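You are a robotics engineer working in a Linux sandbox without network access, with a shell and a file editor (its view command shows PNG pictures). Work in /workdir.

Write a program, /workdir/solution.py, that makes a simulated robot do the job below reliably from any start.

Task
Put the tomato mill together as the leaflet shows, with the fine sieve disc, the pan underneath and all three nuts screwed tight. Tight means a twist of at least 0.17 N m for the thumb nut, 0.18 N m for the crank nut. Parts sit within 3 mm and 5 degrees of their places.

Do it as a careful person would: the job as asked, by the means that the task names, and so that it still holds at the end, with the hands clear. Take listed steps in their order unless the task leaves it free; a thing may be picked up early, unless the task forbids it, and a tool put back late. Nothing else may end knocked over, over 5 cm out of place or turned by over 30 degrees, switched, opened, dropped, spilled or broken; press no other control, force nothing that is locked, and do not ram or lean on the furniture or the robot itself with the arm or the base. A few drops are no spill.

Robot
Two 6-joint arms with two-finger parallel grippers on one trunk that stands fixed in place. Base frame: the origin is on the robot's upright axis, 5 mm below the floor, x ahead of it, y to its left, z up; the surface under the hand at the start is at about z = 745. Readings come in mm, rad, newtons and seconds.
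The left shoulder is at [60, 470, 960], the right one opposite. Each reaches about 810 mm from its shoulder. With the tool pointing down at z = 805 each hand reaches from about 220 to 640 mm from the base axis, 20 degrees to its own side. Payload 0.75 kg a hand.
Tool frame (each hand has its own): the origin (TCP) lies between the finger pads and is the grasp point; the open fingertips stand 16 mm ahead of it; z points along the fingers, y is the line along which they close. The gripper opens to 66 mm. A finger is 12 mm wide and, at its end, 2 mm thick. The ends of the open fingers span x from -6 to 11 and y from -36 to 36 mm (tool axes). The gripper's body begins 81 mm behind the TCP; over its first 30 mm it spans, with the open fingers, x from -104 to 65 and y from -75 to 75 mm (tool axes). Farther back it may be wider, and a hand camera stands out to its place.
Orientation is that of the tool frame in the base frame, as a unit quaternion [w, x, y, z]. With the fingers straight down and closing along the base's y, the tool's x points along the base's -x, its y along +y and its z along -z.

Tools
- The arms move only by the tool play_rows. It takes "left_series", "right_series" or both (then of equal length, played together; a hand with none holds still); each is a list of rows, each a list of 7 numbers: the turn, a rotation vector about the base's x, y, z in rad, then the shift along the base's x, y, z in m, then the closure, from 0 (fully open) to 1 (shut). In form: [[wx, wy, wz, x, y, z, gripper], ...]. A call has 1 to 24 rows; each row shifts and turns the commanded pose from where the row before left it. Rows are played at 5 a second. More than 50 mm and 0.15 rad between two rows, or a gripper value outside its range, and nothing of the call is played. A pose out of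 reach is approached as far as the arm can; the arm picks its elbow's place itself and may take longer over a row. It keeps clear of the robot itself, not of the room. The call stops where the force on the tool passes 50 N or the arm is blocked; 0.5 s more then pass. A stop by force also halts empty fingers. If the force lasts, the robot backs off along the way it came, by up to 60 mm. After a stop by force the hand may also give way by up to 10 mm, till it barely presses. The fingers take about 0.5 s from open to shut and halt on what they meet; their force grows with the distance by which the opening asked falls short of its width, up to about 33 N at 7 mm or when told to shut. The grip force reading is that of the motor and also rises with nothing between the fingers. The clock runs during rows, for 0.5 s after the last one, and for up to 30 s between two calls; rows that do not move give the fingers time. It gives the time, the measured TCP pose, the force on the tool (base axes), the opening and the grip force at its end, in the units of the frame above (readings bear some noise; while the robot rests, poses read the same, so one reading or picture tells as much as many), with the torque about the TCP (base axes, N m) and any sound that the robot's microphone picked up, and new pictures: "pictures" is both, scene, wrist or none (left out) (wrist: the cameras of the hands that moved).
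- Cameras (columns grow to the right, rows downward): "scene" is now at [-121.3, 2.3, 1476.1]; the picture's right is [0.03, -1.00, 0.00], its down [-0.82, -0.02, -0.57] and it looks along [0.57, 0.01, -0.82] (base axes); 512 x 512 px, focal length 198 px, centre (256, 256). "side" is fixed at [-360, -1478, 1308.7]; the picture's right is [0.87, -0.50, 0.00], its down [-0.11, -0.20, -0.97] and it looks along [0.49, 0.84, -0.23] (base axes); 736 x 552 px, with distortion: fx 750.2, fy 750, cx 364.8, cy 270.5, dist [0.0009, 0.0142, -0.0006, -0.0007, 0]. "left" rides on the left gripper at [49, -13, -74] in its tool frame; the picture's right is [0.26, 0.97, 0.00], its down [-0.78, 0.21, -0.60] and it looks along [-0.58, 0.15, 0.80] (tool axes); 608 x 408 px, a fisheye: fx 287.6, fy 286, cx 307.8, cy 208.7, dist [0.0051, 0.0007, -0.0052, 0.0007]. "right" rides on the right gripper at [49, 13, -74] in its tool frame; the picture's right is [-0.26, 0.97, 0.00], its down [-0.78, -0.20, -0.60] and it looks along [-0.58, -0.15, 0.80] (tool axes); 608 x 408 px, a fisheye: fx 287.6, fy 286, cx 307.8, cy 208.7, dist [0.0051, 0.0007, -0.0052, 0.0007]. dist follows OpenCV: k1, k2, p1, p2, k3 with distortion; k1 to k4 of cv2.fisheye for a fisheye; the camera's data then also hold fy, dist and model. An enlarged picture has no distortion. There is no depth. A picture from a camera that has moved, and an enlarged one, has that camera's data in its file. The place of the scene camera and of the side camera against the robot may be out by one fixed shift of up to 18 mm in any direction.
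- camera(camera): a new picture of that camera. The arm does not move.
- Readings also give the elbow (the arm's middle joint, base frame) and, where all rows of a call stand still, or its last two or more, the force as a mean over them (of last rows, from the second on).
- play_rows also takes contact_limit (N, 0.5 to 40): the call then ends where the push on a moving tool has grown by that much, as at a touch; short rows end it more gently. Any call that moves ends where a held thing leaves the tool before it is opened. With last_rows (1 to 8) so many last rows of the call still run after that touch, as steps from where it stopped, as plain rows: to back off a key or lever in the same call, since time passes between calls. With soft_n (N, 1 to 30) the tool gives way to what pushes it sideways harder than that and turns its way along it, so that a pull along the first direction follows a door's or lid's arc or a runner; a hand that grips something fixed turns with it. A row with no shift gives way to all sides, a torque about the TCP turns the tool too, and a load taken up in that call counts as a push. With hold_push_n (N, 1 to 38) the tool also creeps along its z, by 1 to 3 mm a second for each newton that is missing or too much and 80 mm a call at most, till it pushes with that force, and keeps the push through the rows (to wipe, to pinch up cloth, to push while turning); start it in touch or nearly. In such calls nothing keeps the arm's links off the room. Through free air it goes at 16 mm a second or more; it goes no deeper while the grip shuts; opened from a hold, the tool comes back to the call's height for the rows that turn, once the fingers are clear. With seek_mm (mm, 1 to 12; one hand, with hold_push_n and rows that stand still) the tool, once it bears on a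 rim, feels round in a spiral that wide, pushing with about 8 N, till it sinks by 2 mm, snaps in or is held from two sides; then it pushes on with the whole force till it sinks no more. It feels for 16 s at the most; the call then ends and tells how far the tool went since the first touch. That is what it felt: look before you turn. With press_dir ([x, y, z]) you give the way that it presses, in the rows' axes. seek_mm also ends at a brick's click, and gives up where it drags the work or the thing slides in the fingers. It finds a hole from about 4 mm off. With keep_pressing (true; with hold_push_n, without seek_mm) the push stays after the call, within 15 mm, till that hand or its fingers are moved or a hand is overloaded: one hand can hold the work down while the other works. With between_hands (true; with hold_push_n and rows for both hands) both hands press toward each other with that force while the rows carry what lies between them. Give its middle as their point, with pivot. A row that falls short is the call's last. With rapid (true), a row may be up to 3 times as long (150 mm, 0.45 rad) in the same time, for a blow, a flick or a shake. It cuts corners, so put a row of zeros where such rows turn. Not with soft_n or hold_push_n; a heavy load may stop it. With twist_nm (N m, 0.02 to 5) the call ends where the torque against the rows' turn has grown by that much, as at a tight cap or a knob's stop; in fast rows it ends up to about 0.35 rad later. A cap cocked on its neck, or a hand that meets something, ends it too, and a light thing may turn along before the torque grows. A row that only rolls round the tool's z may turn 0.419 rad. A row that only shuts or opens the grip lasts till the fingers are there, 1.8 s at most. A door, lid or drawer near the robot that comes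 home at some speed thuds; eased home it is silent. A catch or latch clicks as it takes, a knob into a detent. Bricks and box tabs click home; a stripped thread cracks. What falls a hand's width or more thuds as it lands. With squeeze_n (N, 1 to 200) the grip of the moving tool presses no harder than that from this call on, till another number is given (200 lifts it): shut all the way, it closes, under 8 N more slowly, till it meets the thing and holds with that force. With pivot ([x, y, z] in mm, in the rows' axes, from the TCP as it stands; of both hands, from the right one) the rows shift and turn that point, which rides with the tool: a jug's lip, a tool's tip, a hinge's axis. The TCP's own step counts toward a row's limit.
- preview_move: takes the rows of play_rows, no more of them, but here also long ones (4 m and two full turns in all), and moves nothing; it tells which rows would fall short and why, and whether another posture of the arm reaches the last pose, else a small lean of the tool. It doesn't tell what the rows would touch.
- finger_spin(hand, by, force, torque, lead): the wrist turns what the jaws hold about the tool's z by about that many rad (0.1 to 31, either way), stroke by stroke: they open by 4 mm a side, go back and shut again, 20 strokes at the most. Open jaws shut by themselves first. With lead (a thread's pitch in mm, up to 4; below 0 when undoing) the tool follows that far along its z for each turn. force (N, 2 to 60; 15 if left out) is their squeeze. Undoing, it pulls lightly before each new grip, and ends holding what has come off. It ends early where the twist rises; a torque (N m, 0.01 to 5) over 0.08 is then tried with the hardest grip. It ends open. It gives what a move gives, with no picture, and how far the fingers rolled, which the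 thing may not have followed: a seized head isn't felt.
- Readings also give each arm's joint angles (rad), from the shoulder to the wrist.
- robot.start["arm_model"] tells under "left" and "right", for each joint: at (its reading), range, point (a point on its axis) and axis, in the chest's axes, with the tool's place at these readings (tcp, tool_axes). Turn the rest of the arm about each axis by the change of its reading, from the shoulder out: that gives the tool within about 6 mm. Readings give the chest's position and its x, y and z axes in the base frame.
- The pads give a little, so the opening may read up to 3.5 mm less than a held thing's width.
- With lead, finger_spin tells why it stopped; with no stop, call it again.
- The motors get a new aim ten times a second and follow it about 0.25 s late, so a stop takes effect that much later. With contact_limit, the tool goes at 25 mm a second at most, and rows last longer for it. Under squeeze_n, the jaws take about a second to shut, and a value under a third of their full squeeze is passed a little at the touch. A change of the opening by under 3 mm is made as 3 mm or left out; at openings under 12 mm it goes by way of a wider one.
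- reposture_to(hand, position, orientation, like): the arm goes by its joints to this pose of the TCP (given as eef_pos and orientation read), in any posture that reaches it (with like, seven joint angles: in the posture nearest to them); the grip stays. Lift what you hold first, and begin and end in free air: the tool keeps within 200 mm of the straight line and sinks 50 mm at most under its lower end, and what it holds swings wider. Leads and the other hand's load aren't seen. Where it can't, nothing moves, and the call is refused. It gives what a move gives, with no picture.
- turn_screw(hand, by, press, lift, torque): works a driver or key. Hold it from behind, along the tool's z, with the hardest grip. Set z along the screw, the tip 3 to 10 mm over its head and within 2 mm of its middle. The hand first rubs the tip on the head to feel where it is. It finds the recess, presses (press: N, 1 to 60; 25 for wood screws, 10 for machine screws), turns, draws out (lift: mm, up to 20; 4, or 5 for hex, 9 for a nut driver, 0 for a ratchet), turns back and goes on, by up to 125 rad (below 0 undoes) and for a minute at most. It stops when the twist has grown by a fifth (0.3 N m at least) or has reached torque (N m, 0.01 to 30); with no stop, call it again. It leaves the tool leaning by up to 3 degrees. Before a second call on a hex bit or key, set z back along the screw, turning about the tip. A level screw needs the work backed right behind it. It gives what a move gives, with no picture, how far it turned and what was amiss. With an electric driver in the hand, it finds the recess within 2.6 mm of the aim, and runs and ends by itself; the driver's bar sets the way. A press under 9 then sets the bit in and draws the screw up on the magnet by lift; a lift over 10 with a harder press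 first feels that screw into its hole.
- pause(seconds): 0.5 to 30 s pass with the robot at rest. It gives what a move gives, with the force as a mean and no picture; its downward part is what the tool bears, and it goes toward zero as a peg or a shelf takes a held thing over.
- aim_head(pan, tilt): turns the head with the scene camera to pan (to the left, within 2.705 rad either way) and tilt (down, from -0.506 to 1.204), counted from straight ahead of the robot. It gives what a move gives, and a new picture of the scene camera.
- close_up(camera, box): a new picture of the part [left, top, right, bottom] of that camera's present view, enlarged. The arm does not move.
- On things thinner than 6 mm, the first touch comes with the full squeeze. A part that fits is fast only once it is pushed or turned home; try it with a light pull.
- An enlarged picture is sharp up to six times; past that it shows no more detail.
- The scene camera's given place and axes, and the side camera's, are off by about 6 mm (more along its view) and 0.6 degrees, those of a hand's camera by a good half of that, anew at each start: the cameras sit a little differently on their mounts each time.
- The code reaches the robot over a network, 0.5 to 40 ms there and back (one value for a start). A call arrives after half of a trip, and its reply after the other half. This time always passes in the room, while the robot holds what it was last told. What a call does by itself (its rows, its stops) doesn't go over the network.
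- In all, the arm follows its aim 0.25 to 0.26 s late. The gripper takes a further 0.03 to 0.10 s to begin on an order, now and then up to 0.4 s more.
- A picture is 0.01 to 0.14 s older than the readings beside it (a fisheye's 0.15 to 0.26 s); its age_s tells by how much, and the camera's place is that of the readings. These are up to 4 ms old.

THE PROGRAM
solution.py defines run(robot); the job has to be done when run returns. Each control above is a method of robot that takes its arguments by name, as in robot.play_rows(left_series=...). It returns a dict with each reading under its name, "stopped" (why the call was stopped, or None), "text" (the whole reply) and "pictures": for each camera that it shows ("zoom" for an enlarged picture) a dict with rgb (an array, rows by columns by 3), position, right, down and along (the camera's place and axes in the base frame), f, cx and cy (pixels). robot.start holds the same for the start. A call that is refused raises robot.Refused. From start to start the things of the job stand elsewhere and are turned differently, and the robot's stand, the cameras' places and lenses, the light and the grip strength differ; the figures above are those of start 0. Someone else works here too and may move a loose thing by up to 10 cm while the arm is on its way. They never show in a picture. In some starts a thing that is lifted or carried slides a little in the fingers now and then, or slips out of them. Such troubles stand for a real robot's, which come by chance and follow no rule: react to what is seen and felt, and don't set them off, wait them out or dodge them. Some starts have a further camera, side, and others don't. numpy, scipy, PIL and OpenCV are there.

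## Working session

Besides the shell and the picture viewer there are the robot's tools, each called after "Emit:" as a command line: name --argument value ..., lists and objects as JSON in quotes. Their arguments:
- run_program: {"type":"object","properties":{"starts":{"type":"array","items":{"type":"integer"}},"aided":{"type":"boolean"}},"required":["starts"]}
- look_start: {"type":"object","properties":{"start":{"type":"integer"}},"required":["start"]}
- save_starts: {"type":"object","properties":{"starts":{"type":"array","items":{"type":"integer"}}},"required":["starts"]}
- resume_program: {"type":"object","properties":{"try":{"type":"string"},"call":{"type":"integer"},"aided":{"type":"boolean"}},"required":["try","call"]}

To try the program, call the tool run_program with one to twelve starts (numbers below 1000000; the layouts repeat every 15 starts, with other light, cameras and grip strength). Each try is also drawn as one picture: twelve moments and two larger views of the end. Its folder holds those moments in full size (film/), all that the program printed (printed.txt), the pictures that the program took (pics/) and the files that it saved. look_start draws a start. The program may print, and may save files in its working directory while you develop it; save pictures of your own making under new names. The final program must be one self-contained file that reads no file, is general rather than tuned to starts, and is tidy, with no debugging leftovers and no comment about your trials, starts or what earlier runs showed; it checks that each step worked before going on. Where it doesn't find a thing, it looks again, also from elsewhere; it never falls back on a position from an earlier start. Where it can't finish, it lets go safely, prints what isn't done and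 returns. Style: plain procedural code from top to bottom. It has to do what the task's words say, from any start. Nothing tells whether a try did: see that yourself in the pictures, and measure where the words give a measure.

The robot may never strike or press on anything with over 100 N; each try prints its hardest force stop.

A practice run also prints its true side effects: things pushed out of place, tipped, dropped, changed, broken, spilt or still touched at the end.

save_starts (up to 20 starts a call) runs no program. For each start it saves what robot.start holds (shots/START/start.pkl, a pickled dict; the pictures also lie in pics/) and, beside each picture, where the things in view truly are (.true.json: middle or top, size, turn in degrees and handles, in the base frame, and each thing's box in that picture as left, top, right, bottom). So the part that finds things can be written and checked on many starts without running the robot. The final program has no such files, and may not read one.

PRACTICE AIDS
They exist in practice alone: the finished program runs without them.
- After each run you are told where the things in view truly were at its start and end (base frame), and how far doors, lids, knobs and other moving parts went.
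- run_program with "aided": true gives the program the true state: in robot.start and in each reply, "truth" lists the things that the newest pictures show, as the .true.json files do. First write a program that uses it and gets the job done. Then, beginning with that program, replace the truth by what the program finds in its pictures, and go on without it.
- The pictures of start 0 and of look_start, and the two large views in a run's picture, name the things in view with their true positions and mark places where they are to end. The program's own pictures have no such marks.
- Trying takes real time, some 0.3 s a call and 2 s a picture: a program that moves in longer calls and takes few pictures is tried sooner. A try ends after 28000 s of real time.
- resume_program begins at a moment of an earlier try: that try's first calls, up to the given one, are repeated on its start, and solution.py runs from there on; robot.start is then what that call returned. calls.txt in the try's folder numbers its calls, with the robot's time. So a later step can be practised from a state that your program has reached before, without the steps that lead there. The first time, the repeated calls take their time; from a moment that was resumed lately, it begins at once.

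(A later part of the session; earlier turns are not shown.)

View /workdir/runs/002_start1/pics/000_side.png

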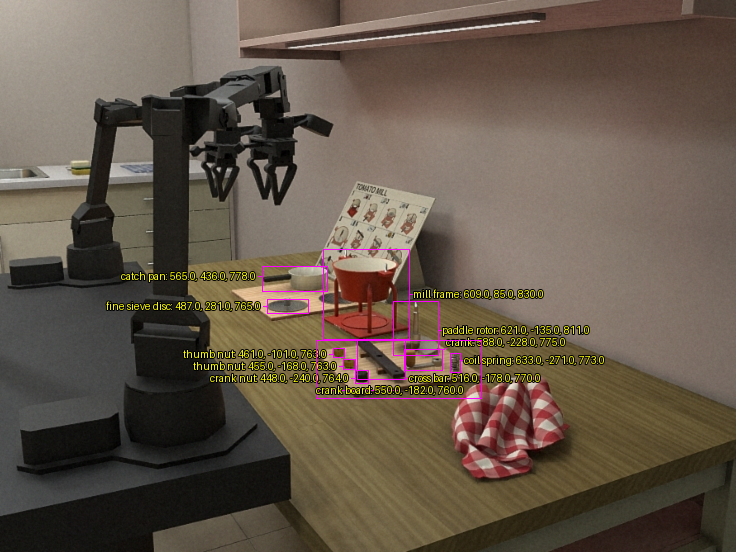

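```bash
cd /workdir; mkdir -p dev; cat > dev/tab.py <<'E'
import json,glob,pickle,collections
T=collections.defaultdict(list)
for s in range(20):
    seen={}
    for f in glob.glob(f'shots/{s}/pics/*.true.json'):
        for t in json.load(open(f))['things']:
            seen[(t['name'],tuple(t['centre']))]=t
    for k,t in seen.items():
        T[t['name']].append((s,{a:b for a,b in t.items() if a not in('box','name')}))
    d=pickle.load(open(f'shots/{s}/start.pkl','rb'))
    print(s,d['left_eef_pos'],d['right_eef_pos'],d['head pan, tilt'],list(d['pictures']),d['pictures']['scene']['f'],d['pictures']['left']['f'],d['pictures']['right']['f'],d['pictures']['left']['rgb'].shape,d['pictures']['left'].get('model'),d['pictures']['scene']['rgb'].shape)
for n,l in T.items():
    print(n)
    for s,t in l: print('  ',s,*t.values())
E
python3 dev/tab.py
cat > solution.py <<'E'
import numpy as np
from PIL import Image
def run(robot):
    print(robot.start.get('truth'))
    r=robot.play_rows(left_series=[[0,0,0,-0.005,0.04,0,0]]*10,right_series=[[0,0,0,-0.005,-0.03,0,0]]*10,pictures='both')
    print(r['text'])
    r=robot.aim_head(pan=0.0,tilt=0.75)
    print(r['text'])
    for i,b in enumerate([[150,170,270,290],[160,230,260,330],[215,230,295,310],[270,230,360,320]]):
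        r=robot.close_up(camera='scene',box=b)
        print(r['text'])
        print({k:(v if k!='rgb' else v.shape) for k,v in r['pictures']['zoom'].items()})
    r=robot.close_up(camera='side',box=[300,180,480,360])
    r=robot.close_up(camera='side',box=[360,280,540,400])
    print({k:(v if k!='rgb' else v.shape) for k,v in r['pictures']['zoom'].items()})
    print(r.keys())
E
```

```text
0 [284.1, 50.9, 1044.7] [311.1, -166.8, 1084.1] [0.026, 0.96] ['scene', 'right', 'left', 'side'] 198.1 287.6 287.6 (408, 608, 3) fisheye (512, 512, 3)
1 [278.4, 76.4, 1078.9] [311.9, -166.3, 1105.5] [0.059, 0.756] ['scene', 'right', 'left', 'side'] 237.6 287.6 287.6 (408, 608, 3) fisheye (512, 512, 3)
2 [328.9, 128.3, 1031.7] [378.8, -229.4, 1022.8] [0.103, 0.735] ['scene', 'right', 'left', 'side'] 201.2 287.6 287.6 (408, 608, 3) fisheye (512, 512, 3)
3 [347.8, 54.9, 995.0] [300.3, -186.2, 1094.1] [0.202, 1.014] ['scene', 'right', 'left', 'side'] 206.5 287.6 287.6 (408, 608, 3) fisheye (512, 512, 3)
4 [333.6, 114.9, 1000.0] [366.5, -198.4, 1029.9] [0.051, 0.869] ['scene', 'right', 'left', 'side'] 213.7 287.6 287.6 (408, 608, 3) fisheye (512, 512, 3)
5 [287.5, 16.1, 1042.6] [336.8, -373.7, 1028.8] [-0.112, 0.911] ['scene', 'right', 'left', 'side'] 239.0 287.6 287.6 (408, 608, 3) fisheye (512, 512, 3)
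6 [324.4, 138.4, 998.9] [303.4, -740.4, 1073.8] [0.07, 0.899] ['scene', 'right', 'left', 'side'] 199.6 287.6 287.6 (408, 608, 3) fisheye (512, 512, 3)
7 [306.5, 176.1, 1069.6] [271.1, -98.8, 1081.8] [0.248, 0.759] ['scene', 'right', 'left', 'side'] 230.4 287.6 287.6 (408, 608, 3) fisheye (512, 512, 3)
8 [284.8, 43.2, 1048.8] [343.5, -237.1, 1057.7] [0.047, 0.707] ['scene', 'right', 'left', 'side'] 251.1 287.6 287.6 (408, 608, 3) fisheye (512, 512, 3)
9 [328.6, 129.7, 1042.6] [360.9, -210.0, 1047.0] [0.089, 0.822] ['scene', 'right', 'left', 'side'] 225.1 287.6 287.6 (408, 608, 3) fisheye (512, 512, 3)
10 [348.7, 46.8, 1000.6] [294.1, -195.3, 1110.9] [-0.106, 0.934] ['scene', 'right', 'left', 'side'] 201.6 287.6 287.6 (408, 608, 3) fisheye (512, 512, 3)
11 [286.3, 31.1, 1039.9] [356.0, -216.2, 1062.5] [0.096, 0.716] ['scene', 'right', 'left', 'side'] 252.2 287.6 287.6 (408, 608, 3) fisheye (512, 512, 3)
12 [278.9, 76.2, 1083.6] [309.1, -172.2, 1077.7] [0.183, 0.682] ['scene', 'right', 'left', 'side'] 217.9 287.6 287.6 (408, 608, 3) fisheye (512, 512, 3)
13 [329.7, 126.8, 1031.6] [309.1, -170.7, 1062.4] [0.171, 0.935] ['scene', 'right', 'left', 'side'] 261.0 287.6 287.6 (408, 608, 3) fisheye (512, 512, 3)
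14 [327.4, 131.8, 1058.3] [370.4, -191.3, 1016.9] [0.042, 0.878] ['scene', 'right', 'left', 'side'] 239.1 287.6 287.6 (408, 608, 3) fisheye (512, 512, 3)
15 [343.7, 79.1, 1036.8] [328.1, -259.2, 1075.9] [0.073, 0.897] ['scene', 'right', 'left', 'side'] 224.9 287.6 287.6 (408, 608, 3) fisheye (512, 512, 3)
16 [321.4, 146.0, 1008.4] [362.5, -206.4, 1038.3] [0.227, 0.925] ['scene', 'right', 'left', 'side'] 200.5 287.6 287.6 (408, 608, 3) fisheye (512, 512, 3)
17 [265.9, 114.0, 1089.6] [355.4, -219.3, 1028.9] [0.073, 0.803] ['scene', 'right', 'left', 'side'] 245.8 287.6 287.6 (408, 608, 3) fisheye (512, 512, 3)
18 [277.1, 82.5, 1079.9] [340.2, -242.2, 1067.8] [0.077, 0.754] ['scene', 'right', 'left', 'side'] 222.3 287.6 287.6 (408, 608, 3) fisheye (512, 512, 3)
19 [277.3, 82.1, 1050.4] [266.9, -109.5, 1068.2] [-0.033, 0.649] ['scene', 'right', 'left', 'side'] 219.1 287.6 287.6 (408, 608, 3) fisheye (512, 512, 3)
mill frame
   0 [499.0, 21.0, 828.0] [201.0, 152.0, 165.0] -89.0 0 [745.0, 910.0]
   1 [609.0, 85.0, 830.0] [203.0, 154.0, 167.0] -84.0 0 [747.0, 914.0]
   2 [585.0, 72.0, 816.0] [201.0, 151.0, 165.0] -92.0 0 [734.0, 899.0]
   3 [519.0, 35.0, 818.0] [203.0, 153.0, 167.0] -90.0 0 [735.0, 901.0]
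   4 [618.0, 81.0, 823.0] [201.0, 152.0, 165.0] -104.0 0 [740.0, 905.0]
   5 [523.0, -68.0, 823.0] [210.0, 159.0, 172.0] -98.0 0 [737.0, 910.0]
   6 [572.0, 63.0, 821.0] [202.0, 152.0, 166.0] -85.0 0 [738.0, 904.0]
   7 [491.0, 132.0, 821.0] [200.0, 151.0, 164.0] -80.0 0 [739.0, 903.0]
   8 [509.0, -12.0, 819.0] [206.0, 156.0, 169.0] -96.0 0 [734.0, 904.0]
   9 [526.0, 62.0, 822.0] [204.0, 154.0, 167.0] -93.0 0 [738.0, 905.0]
   10 [547.0, 6.0, 824.0] [203.0, 153.0, 166.0] -88.0 0 [741.0, 907.0]
   11 [589.0, -2.0, 825.0] [202.0, 153.0, 166.0] -93.0 0 [742.0, 908.0]
   12 [637.0, 63.0, 833.0] [208.0, 157.0, 171.0] -92.0 0 [748.0, 919.0]
   13 [616.0, 108.0, 831.0] [207.0, 156.0, 169.0] -89.0 0 [747.0, 916.0]
   14 [527.0, 67.0, 817.0] [199.0, 150.0, 164.0] -95.0 0 [735.0, 899.0]
   15 [499.0, 21.0, 828.0] [201.0, 152.0, 165.0] -89.0 0 [745.0, 910.0]
   16 [609.0, 85.0, 830.0] [203.0, 154.0, 167.0] -84.0 0 [747.0, 914.0]
   17 [585.0, 72.0, 816.0] [201.0, 151.0, 165.0] -92.0 0 [734.0, 899.0]
   18 [519.0, 34.0, 818.0] [203.0, 153.0, 167.0] -90.0 0 [735.0, 901.0]
   19 [618.0, 81.0, 823.0] [201.0, 152.0, 165.0] -104.0 0 [740.0, 905.0]
catch pan
   0 [554.0, 367.0, 778.0] [104.0, 179.0, 44.0] -89.0 0 [756.0, 800.0]
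   1 [565.0, 436.0, 778.0] [106.0, 181.0, 44.0] -86.0 0 [756.0, 801.0]
   2 [546.0, 431.0, 766.0] [104.0, 178.0, 44.0] -86.0 0 [744.0, 788.0]
   3 [561.0, 381.0, 766.0] [105.0, 181.0, 44.0] -90.0 0 [744.0, 788.0]
   4 [629.0, 423.0, 772.0] [104.0, 179.0, 44.0] -96.0 0 [750.0, 793.0]
   5 [605.0, 281.0, 770.0] [109.0, 187.0, 46.0] -99.0 0 [747.0, 793.0]
   6 [559.0, 423.0, 770.0] [105.0, 180.0, 44.0] -86.0 0 [748.0, 792.0]
   7 [461.0, 503.0, 770.0] [104.0, 178.0, 44.0] -77.0 0 [748.0, 792.0]
   8 [573.0, 339.0, 768.0] [107.0, 183.0, 45.0] -92.0 0 [745.0, 790.0]
   9 [550.0, 414.0, 770.0] [106.0, 181.0, 44.0] -88.0 0 [748.0, 792.0]
   10 [589.0, 349.0, 772.0] [105.0, 180.0, 44.0] -92.0 0 [750.0, 794.0]
   11 [594.0, 345.0, 774.0] [105.0, 180.0, 44.0] -92.0 0 [752.0, 796.0]
   12 [625.0, 417.0, 780.0] [108.0, 185.0, 45.0] -94.0 0 [758.0, 803.0]
   13 [600.0, 460.0, 779.0] [107.0, 184.0, 45.0] -92.0 0 [757.0, 802.0]
   14 [566.0, 418.0, 767.0] [103.0, 177.0, 43.0] -87.0 0 [745.0, 789.0]
   15 [554.0, 367.0, 778.0] [104.0, 179.0, 44.0] -89.0 0 [756.0, 800.0]
   16 [565.0, 436.0, 778.0] [106.0, 181.0, 44.0] -86.0 0 [756.0, 801.0]
   17 [546.0, 432.0, 766.0] [104.0, 178.0, 44.0] -86.0 0 [744.0, 788.0]
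   18 [561.0, 381.0, 766.0] [105.0, 181.0, 44.0] -90.0 0 [744.0, 788.0]
   19 [629.0, 423.0, 772.0] [104.0, 179.0, 44.0] -96.0 0 [750.0, 793.0]
fine sieve disc
   0 [475.0, 216.0, 765.0] [102.0, 102.0, 18.0] -89.0 0 [756.0, 774.0]
   1 [487.0, 281.0, 765.0] [103.0, 103.0, 18.0] -86.0 0 [756.0, 774.0]
   2 [469.0, 276.0, 753.0] [101.0, 101.0, 18.0] -86.0 0 [744.0, 762.0]
   3 [475.0, 242.0, 753.0] [103.0, 103.0, 18.0] -90.0 0 [744.0, 762.0]
   4 [538.0, 290.0, 759.0] [102.0, 102.0, 18.0] -96.0 0 [750.0, 768.0]
   5 [496.0, 143.0, 756.0] [106.0, 106.0, 19.0] -99.0 0 [747.0, 766.0]
   6 [488.0, 265.0, 757.0] [102.0, 102.0, 18.0] -86.0 0 [748.0, 766.0]
   7 [414.0, 330.0, 757.0] [101.0, 101.0, 18.0] -77.0 0 [748.0, 766.0]
   8 [488.0, 203.0, 754.0] [104.0, 104.0, 18.0] -92.0 0 [745.0, 764.0]
   9 [468.0, 259.0, 757.0] [103.0, 103.0, 18.0] -88.0 0 [748.0, 766.0]
   10 [504.0, 203.0, 759.0] [102.0, 102.0, 18.0] -92.0 0 [750.0, 768.0]
   11 [508.0, 196.0, 761.0] [102.0, 102.0, 18.0] -92.0 0 [752.0, 770.0]
   12 [526.0, 277.0, 767.0] [105.0, 105.0, 19.0] -94.0 0 [758.0, 776.0]
   13 [509.0, 317.0, 766.0] [104.0, 104.0, 19.0] -92.0 0 [757.0, 775.0]
   14 [491.0, 269.0, 754.0] [101.0, 101.0, 18.0] -87.0 0 [745.0, 763.0]
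   15 [475.0, 216.0, 765.0] [102.0, 102.0, 18.0] -89.0 0 [756.0, 774.0]
   16 [487.0, 281.0, 765.0] [103.0, 103.0, 18.0] -86.0 0 [756.0, 774.0]
   17 [469.0, 276.0, 753.0] [101.0, 101.0, 18.0] -86.0 0 [744.0, 762.0]
   18 [475.0, 242.0, 753.0] [103.0, 103.0, 18.0] -90.0 0 [744.0, 762.0]
   19 [538.0, 290.0, 759.0] [102.0, 102.0, 18.0] -96.0 0 [750.0, 768.0]
paddle rotor
   0 [616.0, -200.0, 809.0] [93.0, 92.0, 100.0] -99.0 0 [759.0, 859.0]
   1 [621.0, -135.0, 811.0] [94.0, 93.0, 101.0] -95.0 0 [761.0, 861.0]
   2 [627.0, -131.0, 798.0] [93.0, 91.0, 99.0] -81.0 0 [748.0, 847.0]
   3 [567.0, -179.0, 799.0] [94.0, 92.0, 101.0] -89.0 0 [749.0, 849.0]
   4 [613.0, -138.0, 804.0] [93.0, 92.0, 100.0] -91.0 0 [754.0, 854.0]
   5 [564.0, -278.0, 804.0] [97.0, 96.0, 104.0] -101.0 0 [752.0, 856.0]
   6 [624.0, -128.0, 802.0] [93.0, 92.0, 100.0] -79.0 0 [752.0, 852.0]
   7 [634.0, -29.0, 802.0] [93.0, 91.0, 99.0] -77.0 0 [752.0, 852.0]
   8 [602.0, -211.0, 800.0] [95.0, 94.0, 102.0] -93.0 0 [749.0, 851.0]
   9 [609.0, -138.0, 803.0] [94.0, 93.0, 101.0] -88.0 0 [752.0, 853.0]
   10 [639.0, -221.0, 805.0] [94.0, 92.0, 100.0] -93.0 0 [754.0, 855.0]
   11 [580.0, -213.0, 806.0] [94.0, 92.0, 100.0] -97.0 0 [756.0, 856.0]
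   12 [614.0, -142.0, 814.0] [96.0, 95.0, 103.0] -92.0 0 [762.0, 865.0]
   13 [606.0, -100.0, 812.0] [95.0, 94.0, 102.0] -86.0 0 [761.0, 863.0]
   14 [644.0, -141.0, 798.0] [92.0, 91.0, 99.0] -88.0 0 [749.0, 848.0]
   15 [616.0, -200.0, 809.0] [93.0, 92.0, 100.0] -99.0 0 [759.0, 859.0]
   16 [621.0, -135.0, 811.0] [94.0, 93.0, 101.0] -95.0 0 [761.0, 861.0]
   17 [627.0, -131.0, 798.0] [93.0, 91.0, 99.0] -81.0 0 [748.0, 847.0]
   18 [567.0, -179.0, 799.0] [94.0, 92.0, 101.0] -89.0 0 [749.0, 849.0]
   19 [613.0, -138.0, 804.0] [93.0, 92.0, 100.0] -91.0 0 [754.0, 854.0]
coil spring
   0 [619.0, -335.0, 771.0] [18.0, 18.0, 33.0] -99.0 0 [755.0, 788.0]
   1 [633.0, -271.0, 773.0] [18.0, 18.0, 34.0] -95.0 0 [756.0, 790.0]
   2 [672.0, -258.0, 760.0] [18.0, 18.0, 33.0] -81.0 0 [744.0, 777.0]
   3 [593.0, -313.0, 761.0] [18.0, 18.0, 34.0] -89.0 0 [744.0, 778.0]
   4 [634.0, -271.0, 766.0] [18.0, 18.0, 33.0] -91.0 0 [750.0, 783.0]
   5 [563.0, -419.0, 765.0] [19.0, 19.0, 35.0] -101.0 0 [747.0, 782.0]
   6 [674.0, -254.0, 764.0] [18.0, 18.0, 33.0] -79.0 0 [748.0, 781.0]
   7 [686.0, -153.0, 765.0] [18.0, 18.0, 33.0] -77.0 0 [748.0, 781.0]
   8 [618.0, -348.0, 761.0] [19.0, 19.0, 34.0] -93.0 0 [744.0, 778.0]
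   9 [636.0, -272.0, 765.0] [18.0, 18.0, 34.0] -88.0 0 [748.0, 781.0]
   10 [657.0, -356.0, 767.0] [18.0, 18.0, 33.0] -93.0 0 [750.0, 783.0]
   11 [589.0, -348.0, 768.0] [18.0, 18.0, 33.0] -97.0 0 [751.0, 785.0]
   12 [634.0, -280.0, 775.0] [19.0, 19.0, 34.0] -92.0 0 [758.0, 792.0]
   13 [640.0, -234.0, 773.0] [19.0, 19.0, 34.0] -86.0 0 [756.0, 791.0]
   14 [671.0, -272.0, 761.0] [18.0, 18.0, 33.0] -88.0 0 [745.0, 778.0]
   15 [619.0, -335.0, 771.0] [18.0, 18.0, 33.0] -99.0 0 [755.0, 788.0]
   16 [633.0, -271.0, 773.0] [18.0, 18.0, 34.0] -95.0 0 [756.0, 790.0]
   17 [672.0, -258.0, 760.0] [18.0, 18.0, 33.0] -81.0 0 [744.0, 777.0]
   18 [593.0, -313.0, 761.0] [18.0, 18.0, 34.0] -89.0 0 [744.0, 778.0]
   19 [634.0, -271.0, 766.0] [18.0, 18.0, 33.0] -91.0 0 [750.0, 783.0]
cross bar
   0 [510.0, -236.0, 768.0] [201.0, 25.0, 8.0] -99.0 0 [764.0, 772.0]
   1 [516.0, -178.0, 770.0] [203.0, 25.0, 8.0] -95.0 0 [766.0, 773.0]
   2 [538.0, -198.0, 757.0] [201.0, 25.0, 8.0] -81.0 0 [753.0, 761.0]
   3 [467.0, -233.0, 758.0] [203.0, 25.0, 8.0] -89.0 0 [754.0, 762.0]
   4 [512.0, -189.0, 763.0] [201.0, 25.0, 8.0] -91.0 0 [759.0, 767.0]
   5 [452.0, -312.0, 761.0] [210.0, 26.0, 8.0] -101.0 0 [757.0, 765.0]
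   6 [536.0, -199.0, 761.0] [202.0, 25.0, 8.0] -79.0 0 [757.0, 765.0]
   7 [548.0, -102.0, 761.0] [200.0, 25.0, 8.0] -77.0 0 [758.0, 765.0]
   8 [496.0, -258.0, 758.0] [206.0, 25.0, 8.0] -93.0 0 [754.0, 762.0]
   9 [509.0, -193.0, 761.0] [204.0, 25.0, 8.0] -88.0 0 [757.0, 765.0]
   10 [537.0, -269.0, 763.0] [203.0, 25.0, 8.0] -93.0 0 [760.0, 767.0]
   11 [474.0, -253.0, 765.0] [202.0, 25.0, 8.0] -97.0 0 [761.0, 769.0]
   12 [509.0, -192.0, 771.0] [208.0, 26.0, 8.0] -92.0 0 [767.0, 775.0]
   13 [508.0, -160.0, 770.0] [207.0, 25.0, 8.0] -86.0 0 [766.0, 774.0]
   14 [546.0, -196.0, 758.0] [199.0, 24.0, 8.0] -88.0 0 [754.0, 762.0]
   15 [510.0, -236.0, 768.0] [201.0, 25.0, 8.0] -99.0 0 [764.0, 772.0]
   16 [516.0, -178.0, 770.0] [203.0, 25.0, 8.0] -95.0 0 [766.0, 773.0]
   17 [538.0, -198.0, 757.0] [201.0, 25.0, 8.0] -81.0 0 [753.0, 761.0]
   18 [467.0, -233.0, 758.0] [203.0, 25.0, 8.0] -89.0 0 [754.0, 762.0]
   19 [512.0, -189.0, 763.0] [201.0, 25.0, 8.0] -91.0 0 [759.0, 767.0]
crank
   0 [578.0, -290.0, 774.0] [21.0, 79.0, 38.0] -99.0 0 [755.0, 793.0]
   1 [588.0, -228.0, 775.0] [21.0, 80.0, 38.0] -95.0 0 [756.0, 795.0]
   2 [619.0, -228.0, 763.0] [21.0, 79.0, 38.0] -81.0 0 [744.0, 781.0]
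   3 [544.0, -275.0, 763.0] [21.0, 80.0, 38.0] -89.0 0 [744.0, 783.0]
   4 [587.0, -233.0, 769.0] [21.0, 79.0, 38.0] -91.0 0 [750.0, 788.0]
   5 [521.0, -370.0, 767.0] [22.0, 82.0, 40.0] -101.0 0 [747.0, 787.0]
   6 [619.0, -226.0, 767.0] [21.0, 79.0, 38.0] -79.0 0 [748.0, 786.0]
   7 [631.0, -127.0, 767.0] [21.0, 78.0, 38.0] -77.0 0 [748.0, 786.0]
   8 [571.0, -307.0, 764.0] [21.0, 81.0, 39.0] -93.0 0 [744.0, 783.0]
   9 [587.0, -234.0, 767.0] [21.0, 80.0, 38.0] -88.0 0 [748.0, 786.0]
   10 [611.0, -315.0, 769.0] [21.0, 79.0, 38.0] -93.0 0 [750.0, 788.0]
   11 [545.0, -305.0, 771.0] [21.0, 79.0, 38.0] -97.0 0 [751.0, 790.0]
   12 [586.0, -239.0, 777.0] [22.0, 81.0, 39.0] -92.0 0 [758.0, 797.0]
   13 [588.0, -199.0, 776.0] [21.0, 81.0, 39.0] -86.0 0 [756.0, 795.0]
   14 [622.0, -236.0, 764.0] [21.0, 78.0, 38.0] -88.0 0 [745.0, 782.0]
   15 [578.0, -290.0, 774.0] [21.0, 79.0, 38.0] -99.0 0 [755.0, 793.0]
   16 [588.0, -228.0, 775.0] [21.0, 80.0, 38.0] -95.0 0 [756.0, 795.0]
   17 [619.0, -228.0, 763.0] [21.0, 79.0, 38.0] -81.0 0 [744.0, 781.0]
   18 [544.0, -276.0, 763.0] [21.0, 80.0, 38.0] -89.0 0 [744.0, 783.0]
   19 [587.0, -233.0, 769.0] [21.0, 79.0, 38.0] -91.0 0 [750.0, 788.0]
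thumb nut
   0 [460.0, -156.0, 761.0] [24.0, 24.0, 13.0] -99.0 0 [755.0, 768.0]
   0 [449.0, -222.0, 761.0] [24.0, 24.0, 13.0] -99.0 0 [755.0, 768.0]
   1 [461.0, -101.0, 763.0] [24.0, 24.0, 13.0] -95.0 0 [756.0, 770.0]
   1 [455.0, -168.0, 763.0] [24.0, 24.0, 13.0] -95.0 0 [756.0, 770.0]
   2 [466.0, -138.0, 750.0] [24.0, 24.0, 13.0] -81.0 0 [744.0, 757.0]
   2 [476.0, -204.0, 750.0] [24.0, 24.0, 13.0] -81.0 0 [744.0, 757.0]
   3 [404.0, -162.0, 751.0] [24.0, 24.0, 13.0] -89.0 0 [744.0, 758.0]
   3 [405.0, -229.0, 751.0] [24.0, 24.0, 13.0] -89.0 0 [744.0, 758.0]
   4 [452.0, -117.0, 756.0] [24.0, 24.0, 13.0] -91.0 0 [750.0, 763.0]
   4 [451.0, -183.0, 756.0] [24.0, 24.0, 13.0] -91.0 0 [750.0, 763.0]
   5 [403.0, -227.0, 754.0] [25.0, 25.0, 14.0] -101.0 0 [747.0, 761.0]
   5 [390.0, -295.0, 754.0] [25.0, 25.0, 14.0] -101.0 0 [747.0, 761.0]
   6 [461.0, -142.0, 754.0] [24.0, 24.0, 13.0] -79.0 0 [748.0, 761.0]
   6 [474.0, -207.0, 754.0] [24.0, 24.0, 13.0] -79.0 0 [748.0, 761.0]
   7 [473.0, -46.0, 755.0] [24.0, 24.0, 13.0] -77.0 0 [748.0, 761.0]
   7 [487.0, -111.0, 755.0] [24.0, 24.0, 13.0] -77.0 0 [748.0, 761.0]
   8 [438.0, -182.0, 751.0] [24.0, 24.0, 14.0] -93.0 0 [744.0, 758.0]
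   8 [434.0, -250.0, 751.0] [24.0, 24.0, 14.0] -93.0 0 [744.0, 758.0]
   9 [445.0, -123.0, 755.0] [24.0, 24.0, 13.0] -88.0 0 [748.0, 761.0]
   9 [447.0, -190.0, 755.0] [24.0, 24.0, 13.0] -88.0 0 [748.0, 761.0]
   10 [478.0, -194.0, 757.0] [24.0, 24.0, 13.0] -93.0 0 [750.0, 763.0]
   10 [475.0, -261.0, 757.0] [24.0, 24.0, 13.0] -93.0 0 [750.0, 763.0]
   11 [421.0, -175.0, 758.0] [24.0, 24.0, 13.0] -97.0 0 [751.0, 765.0]
   11 [413.0, -242.0, 758.0] [24.0, 24.0, 13.0] -97.0 0 [751.0, 765.0]
   12 [448.0, -116.0, 764.0] [25.0, 25.0, 14.0] -92.0 0 [758.0, 771.0]
   12 [446.0, -185.0, 764.0] [25.0, 25.0, 14.0] -92.0 0 [758.0, 771.0]
   13 [440.0, -91.0, 763.0] [24.0, 24.0, 14.0] -86.0 0 [756.0, 770.0]
   13 [444.0, -159.0, 763.0] [24.0, 24.0, 14.0] -86.0 0 [756.0, 770.0]
   14 [483.0, -127.0, 751.0] [23.0, 23.0, 13.0] -88.0 0 [745.0, 758.0]
   14 [485.0, -193.0, 751.0] [23.0, 23.0, 13.0] -88.0 0 [745.0, 758.0]
   15 [460.0, -156.0, 761.0] [24.0, 24.0, 13.0] -99.0 0 [755.0, 768.0]
   15 [449.0, -222.0, 761.0] [24.0, 24.0, 13.0] -99.0 0 [755.0, 768.0]
   16 [461.0, -101.0, 763.0] [24.0, 24.0, 13.0] -95.0 0 [756.0, 770.0]
   16 [455.0, -168.0, 763.0] [24.0, 24.0, 13.0] -95.0 0 [756.0, 770.0]
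   17 [466.0, -138.0, 750.0] [24.0, 24.0, 13.0] -81.0 0 [744.0, 757.0]
   17 [476.0, -204.0, 750.0] [24.0, 24.0, 13.0] -81.0 0 [744.0, 757.0]
   18 [404.0, -162.0, 751.0] [24.0, 24.0, 13.0] -89.0 0 [744.0, 758.0]
   18 [405.0, -229.0, 751.0] [24.0, 24.0, 13.0] -89.0 0 [744.0, 758.0]
   19 [452.0, -117.0, 756.0] [24.0, 24.0, 13.0] -91.0 0 [750.0, 763.0]
   19 [451.0, -183.0, 756.0] [24.0, 24.0, 13.0] -91.0 0 [750.0, 763.0]
crank nut
   0 [438.0, -292.0, 763.0] [25.0, 25.0, 16.0] -99.0 0 [755.0, 771.0]
   1 [448.0, -240.0, 764.0] [25.0, 25.0, 16.0] -95.0 0 [756.0, 773.0]
   2 [488.0, -274.0, 752.0] [25.0, 25.0, 16.0] -81.0 0 [744.0, 760.0]
   3 [406.0, -301.0, 752.0] [25.0, 25.0, 16.0] -89.0 0 [744.0, 761.0]
   4 [449.0, -254.0, 758.0] [25.0, 25.0, 16.0] -91.0 0 [750.0, 766.0]
   5 [376.0, -368.0, 756.0] [26.0, 26.0, 17.0] -101.0 0 [747.0, 764.0]
   6 [489.0, -277.0, 756.0] [25.0, 25.0, 16.0] -79.0 0 [748.0, 764.0]
   7 [503.0, -180.0, 756.0] [25.0, 25.0, 16.0] -77.0 0 [748.0, 764.0]
   8 [429.0, -323.0, 752.0] [25.0, 25.0, 17.0] -93.0 0 [744.0, 761.0]
   9 [449.0, -262.0, 756.0] [25.0, 25.0, 16.0] -88.0 0 [748.0, 764.0]
   10 [471.0, -332.0, 758.0] [25.0, 25.0, 16.0] -93.0 0 [750.0, 766.0]
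   11 [405.0, -313.0, 760.0] [25.0, 25.0, 16.0] -97.0 0 [751.0, 768.0]
   12 [443.0, -258.0, 766.0] [26.0, 26.0, 17.0] -92.0 0 [758.0, 774.0]
   13 [449.0, -232.0, 765.0] [25.0, 25.0, 17.0] -86.0 0 [756.0, 773.0]
   14 [487.0, -263.0, 753.0] [24.0, 24.0, 16.0] -88.0 0 [745.0, 761.0]
   15 [438.0, -292.0, 763.0] [25.0, 25.0, 16.0] -99.0 0 [755.0, 771.0]
   16 [448.0, -240.0, 764.0] [25.0, 25.0, 16.0] -95.0 0 [756.0, 773.0]
   17 [488.0, -274.0, 752.0] [25.0, 25.0, 16.0] -81.0 0 [744.0, 760.0]
   18 [406.0, -301.0, 752.0] [25.0, 25.0, 16.0] -89.0 0 [744.0, 761.0]
   19 [449.0, -254.0, 758.0] [25.0, 25.0, 16.0] -91.0 0 [750.0, 766.0]
crank board
   0 [542.0, -241.0, 758.0] [237.0, 256.0, 27.0] -99.0 0 [745.0, 772.0]
   1 [550.0, -182.0, 760.0] [240.0, 259.0, 27.0] -95.0 0 [747.0, 773.0]
   2 [571.0, -193.0, 747.0] [236.0, 255.0, 26.0] -81.0 0 [734.0, 761.0]
   3 [501.0, -233.0, 748.0] [240.0, 259.0, 27.0] -89.0 0 [735.0, 762.0]
   4 [545.0, -189.0, 753.0] [237.0, 256.0, 27.0] -91.0 0 [740.0, 767.0]
   5 [486.0, -318.0, 751.0] [248.0, 267.0, 28.0] -101.0 0 [737.0, 765.0]
   8 [530.0, -260.0, 748.0] [243.0, 263.0, 27.0] -93.0 0 [734.0, 762.0]
   9 [543.0, -192.0, 752.0] [240.0, 260.0, 27.0] -88.0 0 [738.0, 765.0]
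   11 [508.0, -257.0, 755.0] [239.0, 258.0, 27.0] -97.0 0 [742.0, 769.0]
   12 [544.0, -193.0, 762.0] [245.0, 265.0, 27.0] -92.0 0 [748.0, 775.0]
   13 [542.0, -158.0, 760.0] [244.0, 263.0, 27.0] -86.0 0 [747.0, 774.0]
   14 [579.0, -195.0, 749.0] [235.0, 254.0, 26.0] -88.0 0 [735.0, 762.0]
   15 [542.0, -241.0, 758.0] [237.0, 256.0, 27.0] -99.0 0 [745.0, 772.0]
   16 [550.0, -182.0, 760.0] [240.0, 259.0, 27.0] -95.0 0 [747.0, 773.0]
   17 [571.0, -193.0, 747.0] [236.0, 255.0, 26.0] -81.0 0 [734.0, 761.0]
   18 [501.0, -233.0, 748.0] [240.0, 259.0, 27.0] -89.0 0 [735.0, 762.0]
   19 [545.0, -189.0, 753.0] [237.0, 256.0, 27.0] -91.0 0 [740.0, 767.0]
pan board
   2 [535.0, 355.0, 739.0] [291.0, 282.0, 10.0] -86.0 0 [734.0, 744.0]
   3 [546.0, 311.0, 739.0] [270.0, 280.0, 9.0] -90.0 0 [735.0, 744.0]
   6 [550.0, 346.0, 743.0] [296.0, 270.0, 10.0] -86.0 0 [738.0, 748.0]
   7 [465.0, 423.0, 743.0] [307.0, 275.0, 9.0] -77.0 0 [739.0, 748.0]
   9 [537.0, 337.0, 743.0] [293.0, 286.0, 10.0] -88.0 0 [738.0, 748.0]
   10 [572.0, 275.0, 745.0] [287.0, 262.0, 10.0] -92.0 0 [740.0, 750.0]
   14 [555.0, 345.0, 740.0] [280.0, 271.0, 10.0] -87.0 0 [735.0, 745.0]
   15 [541.0, 292.0, 750.0] [290.0, 263.0, 11.0] -89.0 0 [745.0, 756.0]
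   16 [554.0, 360.0, 751.0] [288.0, 286.0, 10.0] -86.0 0 [747.0, 756.0]
coarse sieve disc
   2 [613.0, 285.0, 755.0] [100.0, 100.0, 21.0] -86.0 0 [744.0, 765.0]
   3 [618.0, 241.0, 755.0] [106.0, 106.0, 22.0] -90.0 0 [744.0, 766.0]
   6 [625.0, 274.0, 759.0] [102.0, 102.0, 22.0] -86.0 0 [748.0, 770.0]
   7 [552.0, 361.0, 759.0] [105.0, 105.0, 21.0] -77.0 0 [748.0, 769.0]
   9 [614.0, 264.0, 759.0] [106.0, 106.0, 22.0] -88.0 0 [748.0, 770.0]
   10 [638.0, 199.0, 761.0] [101.0, 101.0, 22.0] -92.0 0 [750.0, 772.0]
   15 [610.0, 218.0, 766.0] [100.0, 100.0, 20.0] -89.0 0 [756.0, 776.0]
   16 [633.0, 290.0, 766.0] [107.0, 107.0, 21.0] -86.0 0 [756.0, 777.0]
checked towel
   2 [558.0, -524.0, 756.0] [[484.0, -471.0, 737.0], [421.0, -633.0, 735.0], [664.0, -551.0, 735.0], [649.0, -461.0, 751.0]] 808.0 [[529.0, -518.0, 735.0], [648.0, -462.0, 735.0], [664.0, -551.0, 735.0], [421.0, -633.0, 735.0]] 0.23
   4 [484.0, -517.0, 762.0] [[420.0, -452.0, 743.0], [331.0, -602.0, 741.0], [584.0, -562.0, 741.0], [585.0, -470.0, 757.0]] 814.0 [[457.0, -506.0, 741.0], [583.0, -471.0, 741.0], [584.0, -562.0, 741.0], [331.0, -602.0, 741.0]] 0.23
   5 [416.0, -657.0, 759.0] [[355.0, -589.0, 740.0], [259.0, -735.0, 738.0], [513.0, -706.0, 738.0], [518.0, -614.0, 754.0]] 811.0 [[389.0, -645.0, 738.0], [517.0, -616.0, 738.0], [513.0, -706.0, 738.0], [259.0, -735.0, 738.0]] 0.23
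```

Emit:
run_program --starts '[0]' --aided true

```text
start 0: the program ran to its end; ended at 4 s after 8 calls; force stops 0; side effects: none; picture: runs/003_start0/film.png
truly, at the start (base frame, mm): mill frame middle [499.0, 21.0, 828.0], turned -89.0 degrees; catch pan middle [554.0, 367.0, 778.0], turned -89.0 degrees; fine sieve disc middle [475.0, 216.0, 765.0], turned -89.0 degrees; paddle rotor middle [616.0, -200.0, 809.0], turned -99.0 degrees; coil spring middle [619.0, -335.0, 771.0], turned -99.0 degrees; cross bar middle [510.0, -236.0, 768.0], turned -99.0 degrees; crank middle [578.0, -290.0, 774.0], turned -99.0 degrees; thumb nut middle [460.0, -156.0, 761.0], turned -99.0 degrees; thumb nut middle [449.0, -222.0, 761.0], turned -99.0 degrees; crank nut middle [438.0, -292.0, 763.0], turned -99.0 degrees; crank board middle [542.0, -241.0, 758.0], turned -99.0 degrees
truly, at the end (base frame, mm): mill frame middle [499.0, 21.0, 828.0], turned -89.0 degrees; catch pan middle [554.0, 367.0, 778.0], turned -89.0 degrees; fine sieve disc middle [475.0, 216.0, 765.0], turned -89.0 degrees; paddle rotor middle [616.0, -200.0, 809.0], turned -99.0 degrees; coil spring middle [619.0, -335.0, 771.0], turned -99.0 degrees; cross bar middle [510.0, -236.0, 768.0], turned -99.0 degrees; crank middle [578.0, -290.0, 774.0], turned -99.0 degrees; thumb nut middle [460.0, -156.0, 761.0], turned -99.0 degrees; thumb nut middle [449.0, -222.0, 761.0], turned -99.0 degrees; crank nut middle [438.0, -292.0, 763.0], turned -99.0 degrees; checked towel middle [517.0, -588.0, 767.0], its own corners [[489.0, -580.0, 746.0], [610.0, -531.0, 746.0], [622.0, -621.0, 746.0], [375.0, -690.0, 746.0]], 23% lying open
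n: [0.2, -0.1, 960.0]
chest axes: [[1.0, 0.0, 0.0], [0.0, 1.0, 0.0], [0.0, 0.0, 1.0]]
head pan, tilt: [0.026, 0.96]
time_s: 3.7
left_eef_pos: [233.4, 450.2, 1053.5]
left_orientation: [-0.002, 0.003, 1.0, 0.0]
left_ft_force: [5.9, -1.7, 2.8]
left_wrist_torque: [0.07, -0.29, 0.01]
left_finger_gap: 66.1
left_gripper_force: 0.0
left_joint angles: [0.113, -0.614, 0.0, 2.14, 0.0, 1.621, 0.108]
left_elbow: [-63.2, 484.1, 1239.1]
right_eef_pos: [261.7, -467.5, 1087.8]
right_orientation: [-0.006, -0.002, 1.0, 0.002]
right_ft_force: [6.4, 0.3, 4.2]
right_wrist_torque: [-0.02, -0.2, 0.01]
right_finger_gap: 66.1
right_gripper_force: 0.0
right_joint angles: [0.009, -0.508, 0.0, 1.957, 0.003, 1.703, 0.005]
right_elbow: [-33.9, -470.9, 1251.2]
chest position: [0.2, -0.1, 960.0]
chest axes: [[1.0, 0.0, 0.0], [0.0, 1.0, 0.0], [0.0, 0.0, 1.0]]
head pan, tilt: [-0.002, 0.749]
4.27 times; it has an f, cx and cy of its own
{'position': array([-1.0670e+02, -1.0000e-01,  1.4958e+03]), 'right': array([-0.0014, -1.    ,  0.    ]), 'down': array([-0.6811,  0.0009, -0.7322]), 'along': array([ 0.7322, -0.001 , -0.6811]), 'f': 845.2, 'cx': 452.3, 'cy': 366.9, 'age_s': 0.104, 'rgb': (512, 512, 3)}
5.12 times; it has an f, cx and cy of its own
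{'position': array([-1.0670e+02, -1.0000e-01,  1.4958e+03]), 'right': array([-0.0014, -1.    ,  0.    ]), 'down': array([-0.6811,  0.0009, -0.7322]), 'along': array([ 0.7322, -0.001 , -0.6811]), 'f': 1014.3, 'cx': 491.5, 'cy': 133.1, 'age_s': 0.114, 'rgb': (512, 512, 3)}
6.40 times; it has an f, cx and cy of its own
{'position': array([-1.0670e+02, -1.0000e-01,  1.4958e+03]), 'right': array([-0.0014, -1.    ,  0.    ]), 'down': array([-0.6811,  0.0009, -0.7322]), 'along': array([ 0.7322, -0.001 , -0.6811]), 'f': 1267.8, 'cx': 262.4, 'cy': 166.4, 'age_s': 0.101, 'rgb': (512, 512, 3)}
5.69 times; it has an f, cx and cy of its own
{'position': array([-1.0670e+02, -1.0000e-01,  1.4958e+03]), 'right': array([-0.0014, -1.    ,  0.    ]), 'down': array([-0.6811,  0.0009, -0.7322]), 'along': array([ 0.7322, -0.001 , -0.6811]), 'f': 1127.0, 'cx': -79.6, 'cy': 147.9, 'age_s': 0.111, 'rgb': (512, 512, 3)}
{'position': array([ -360. , -1478. ,  1308.7]), 'right': array([ 0.8667, -0.4988,  0.    ]), 'down': array([-0.1132, -0.1967, -0.9739]), 'along': array([ 0.4858,  0.8441, -0.227 ]), 'f': 3065.4, 'cx': 19.5, 'cy': -9.1, 'age_s': 0.114, 'rgb': (550, 736, 3)}
dict_keys(['stopped', 'text', '4.09 times; it has an f, cx and cy of its own', 'truth', 'pictures'])
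```

```bash
cd /workdir; ls -R runs/003_start0; cat runs/003_start0/calls.txt; head -c 3000 runs/003_start0/printed.txt
```

```text
runs/003_start0:
calls.txt
film
film.png
pics
printed.txt
solution.py

runs/003_start0/film:
00_0s.png
01_0s.png
02_3s.png
03_3s.png
04_3s.png
05_3s.png
06_4s.png
07_4s.png
08_4s.png
09_4s.png
10_4s.png
11_4s.png

runs/003_start0/pics:
000_left.json
000_left.png
000_right.json
000_right.png
000_scene.json
000_scene.png
000_side.json
000_side.png
001_left.json
001_left.png
001_right.json
001_right.png
001_scene.json
001_scene.png
002_scene.json
002_scene.png
003_zoom.json
003_zoom.png
004_zoom.json
004_zoom.png
005_zoom.json
005_zoom.png
006_zoom.json
006_zoom.png
007_zoom.json
007_zoom.png
008_zoom.json
008_zoom.png
1 2.5 s play_rows
2 3.7 s aim_head
3 3.7 s close_up
4 3.7 s close_up
5 3.8 s close_up
6 3.8 s close_up
7 3.8 s close_up
8 3.8 s close_up
[{'name': 'mill frame', 'centre': [499.0, 21.0, 828.0], 'size': [201.0, 152.0, 165.0], 'yaw': -89.0, 'tilt': 0, 'foot_top_z': [745.0, 910.0]}, {'name': 'catch pan', 'centre': [554.0, 367.0, 778.0], 'size': [104.0, 179.0, 44.0], 'yaw': -89.0, 'tilt': 0, 'foot_top_z': [756.0, 800.0]}, {'name': 'fine sieve disc', 'centre': [475.0, 216.0, 765.0], 'size': [102.0, 102.0, 18.0], 'yaw': -89.0, 'tilt': 0, 'foot_top_z': [756.0, 774.0]}, {'name': 'paddle rotor', 'centre': [616.0, -200.0, 809.0], 'size': [93.0, 92.0, 100.0], 'yaw': -99.0, 'tilt': 0, 'foot_top_z': [759.0, 859.0]}, {'name': 'coil spring', 'centre': [619.0, -335.0, 771.0], 'size': [18.0, 18.0, 33.0], 'yaw': -99.0, 'tilt': 0, 'foot_top_z': [755.0, 788.0]}, {'name': 'cross bar', 'centre': [510.0, -236.0, 768.0], 'size': [201.0, 25.0, 8.0], 'yaw': -99.0, 'tilt': 0, 'foot_top_z': [764.0, 772.0]}, {'name': 'crank', 'centre': [578.0, -290.0, 774.0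], 'size': [21.0, 79.0, 38.0], 'yaw': -99.0, 'tilt': 0, 'foot_top_z': [755.0, 793.0]}, {'name': 'thumb nut', 'centre': [460.0, -156.0, 761.0], 'size': [24.0, 24.0, 13.0], 'yaw': -99.0, 'tilt': 0, 'foot_top_z': [755.0, 768.0]}, {'name': 'thumb nut', 'centre': [449.0, -222.0, 761.0], 'size': [24.0, 24.0, 13.0], 'yaw': -99.0, 'tilt': 0, 'foot_top_z': [755.0, 768.0]}, {'name': 'crank nut', 'centre': [438.0, -292.0, 763.0], 'size': [25.0, 25.0, 16.0], 'yaw': -99.0, 'tilt': 0, 'foot_top_z': [755.0, 771.0]}, {'name': 'crank board', 'centre': [542.0, -241.0, 758.0], 'size': [237.0, 256.0, 27.0], 'yaw': -99.0, 'tilt': 0, 'foot_top_z': [745.0, 772.0]}]
time_s: 2.5
left_eef_pos: [233.7, 450.1, 1053.6]
left_orientation: [-0.002, 0.002, 1.0, 0.001]
left_ft_force: [5.2, -0.8, 2.7]
left_wrist_torque: [0.04, -0.28, 0.03]
left_finger_gap: 66.1
left_gripper_force: 0.1
left_joint angles: [0.115, -0.614, 0.0, 2.138, 0.0, 1.621, 0.11]
left_elbow: [-63.0, 484.2, 1239.9]
right_eef_pos: [261.8, -467.4, 1087.9]
right_orientation: [-0.005, -0.002, 1.0, 0.002]
right_ft_force: [6.6, -0.7, 3.4]
right_wrist_torque: [0.04, -0.24, -0.04]
right_finger_gap: 66.1
right_gripper_force: 0.1
right_joint angles: [0.01, -0.508, 0.0, 1.957, 0.003, 1.703, 0.007]
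right_elbow: [-33.9, -470.9, 1251.2]
left joints allow a turn about the tool's z of: [3.142, -2.967]
right joints allow a turn about the tool's z of: [2.967, -2.967]
chest position: [0.2, -0.1, 960.0]
chest axes: [[1.0, 0.0, 0.0], [0.0, 1.0, 0.0], [0.0, 0.0, 1.0]]
head pan, tilt: [0.026, 0.96]
time_s: 3.7
left_eef_pos: [233.4, 450.2, 1053.5]
left_orientation: [-0.002, 0.003, 1.0, 0.0]
left_ft_force: [5.9, -1.7, 2.8]
left_wrist_torque: [0.07, -0.29, 0.01]
left_finger_gap: 66.1
left_gripper_force: 0.0
left_joint angles: [0.113, -0.614, 0.0, 2.14, 0.0, 1.621, 0.108]
left_elbow: [-63.2, 484.1, 1239.1]
right_eef_pos: [261.7, -467.5, 1087.8]
right_orientation: [-0.006, -0.002, 1.0, 0.002]
right_ft_force: [6.4, 0.3, 4.2]
right_wrist_torque: [-0.02, -0.2, 0.01]
right_finger_gap: 66.1
right_gripper_force: 0.0
right_joint angles: [0.009, -0.508, 0.0, 1
```

View /workdir/runs/003_start0/film.png

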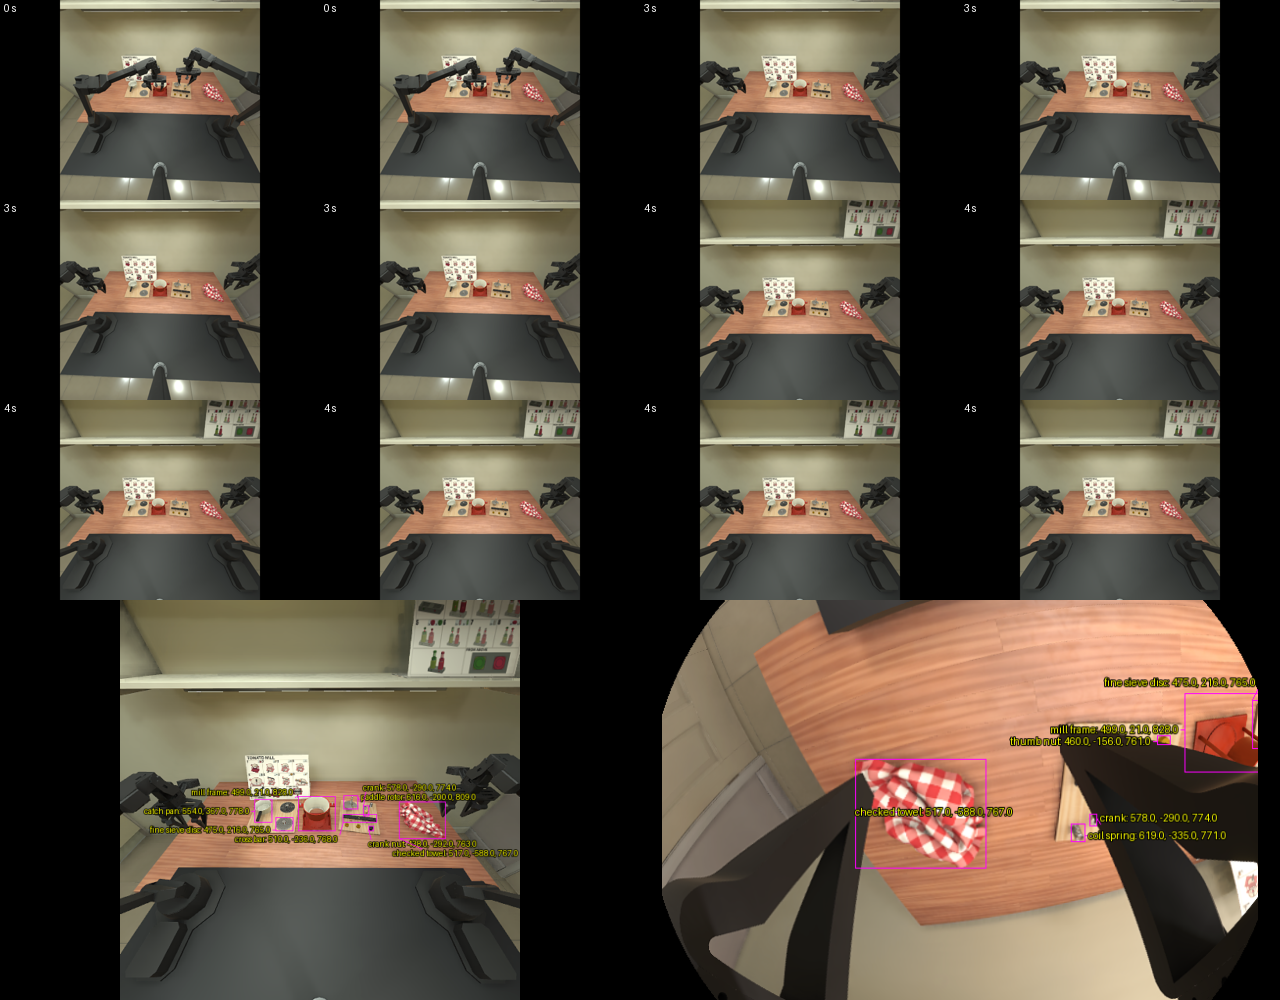

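```bash
cd /workdir; cat > dev/mont.py <<'E'
import sys
from PIL import Image, ImageDraw
def mont(files,out,cols=3,scale=1.0):
    ims=[Image.open(f).convert('RGB') for f in files]
    ims=[i.resize((int(i.width*scale),int(i.height*scale)),Image.LANCZOS) for i in ims]
    w=max(i.width for i in ims);h=max(i.height for i in ims)
    cols=min(cols,len(ims))
    rows=(len(ims)+cols-1)//cols
    M=Image.new('RGB',(w*cols,h*rows))
    for k,i in enumerate(ims):
        ImageDraw.Draw(i).text((3,3),files[k].split('/')[-1],fill=(0,255,255))
        M.paste(i,((k%cols)*w,(k//cols)*h))
    M.save(out)
if __name__=='__main__':
    mont(sys.argv[3:],'/tmp/m.png',int(sys.argv[1]),float(sys.argv[2]))
E
python3 dev/mont.py 2 1 runs/003_start0/pics/00[3-8]_zoom.png
```

```text
(no output)
```

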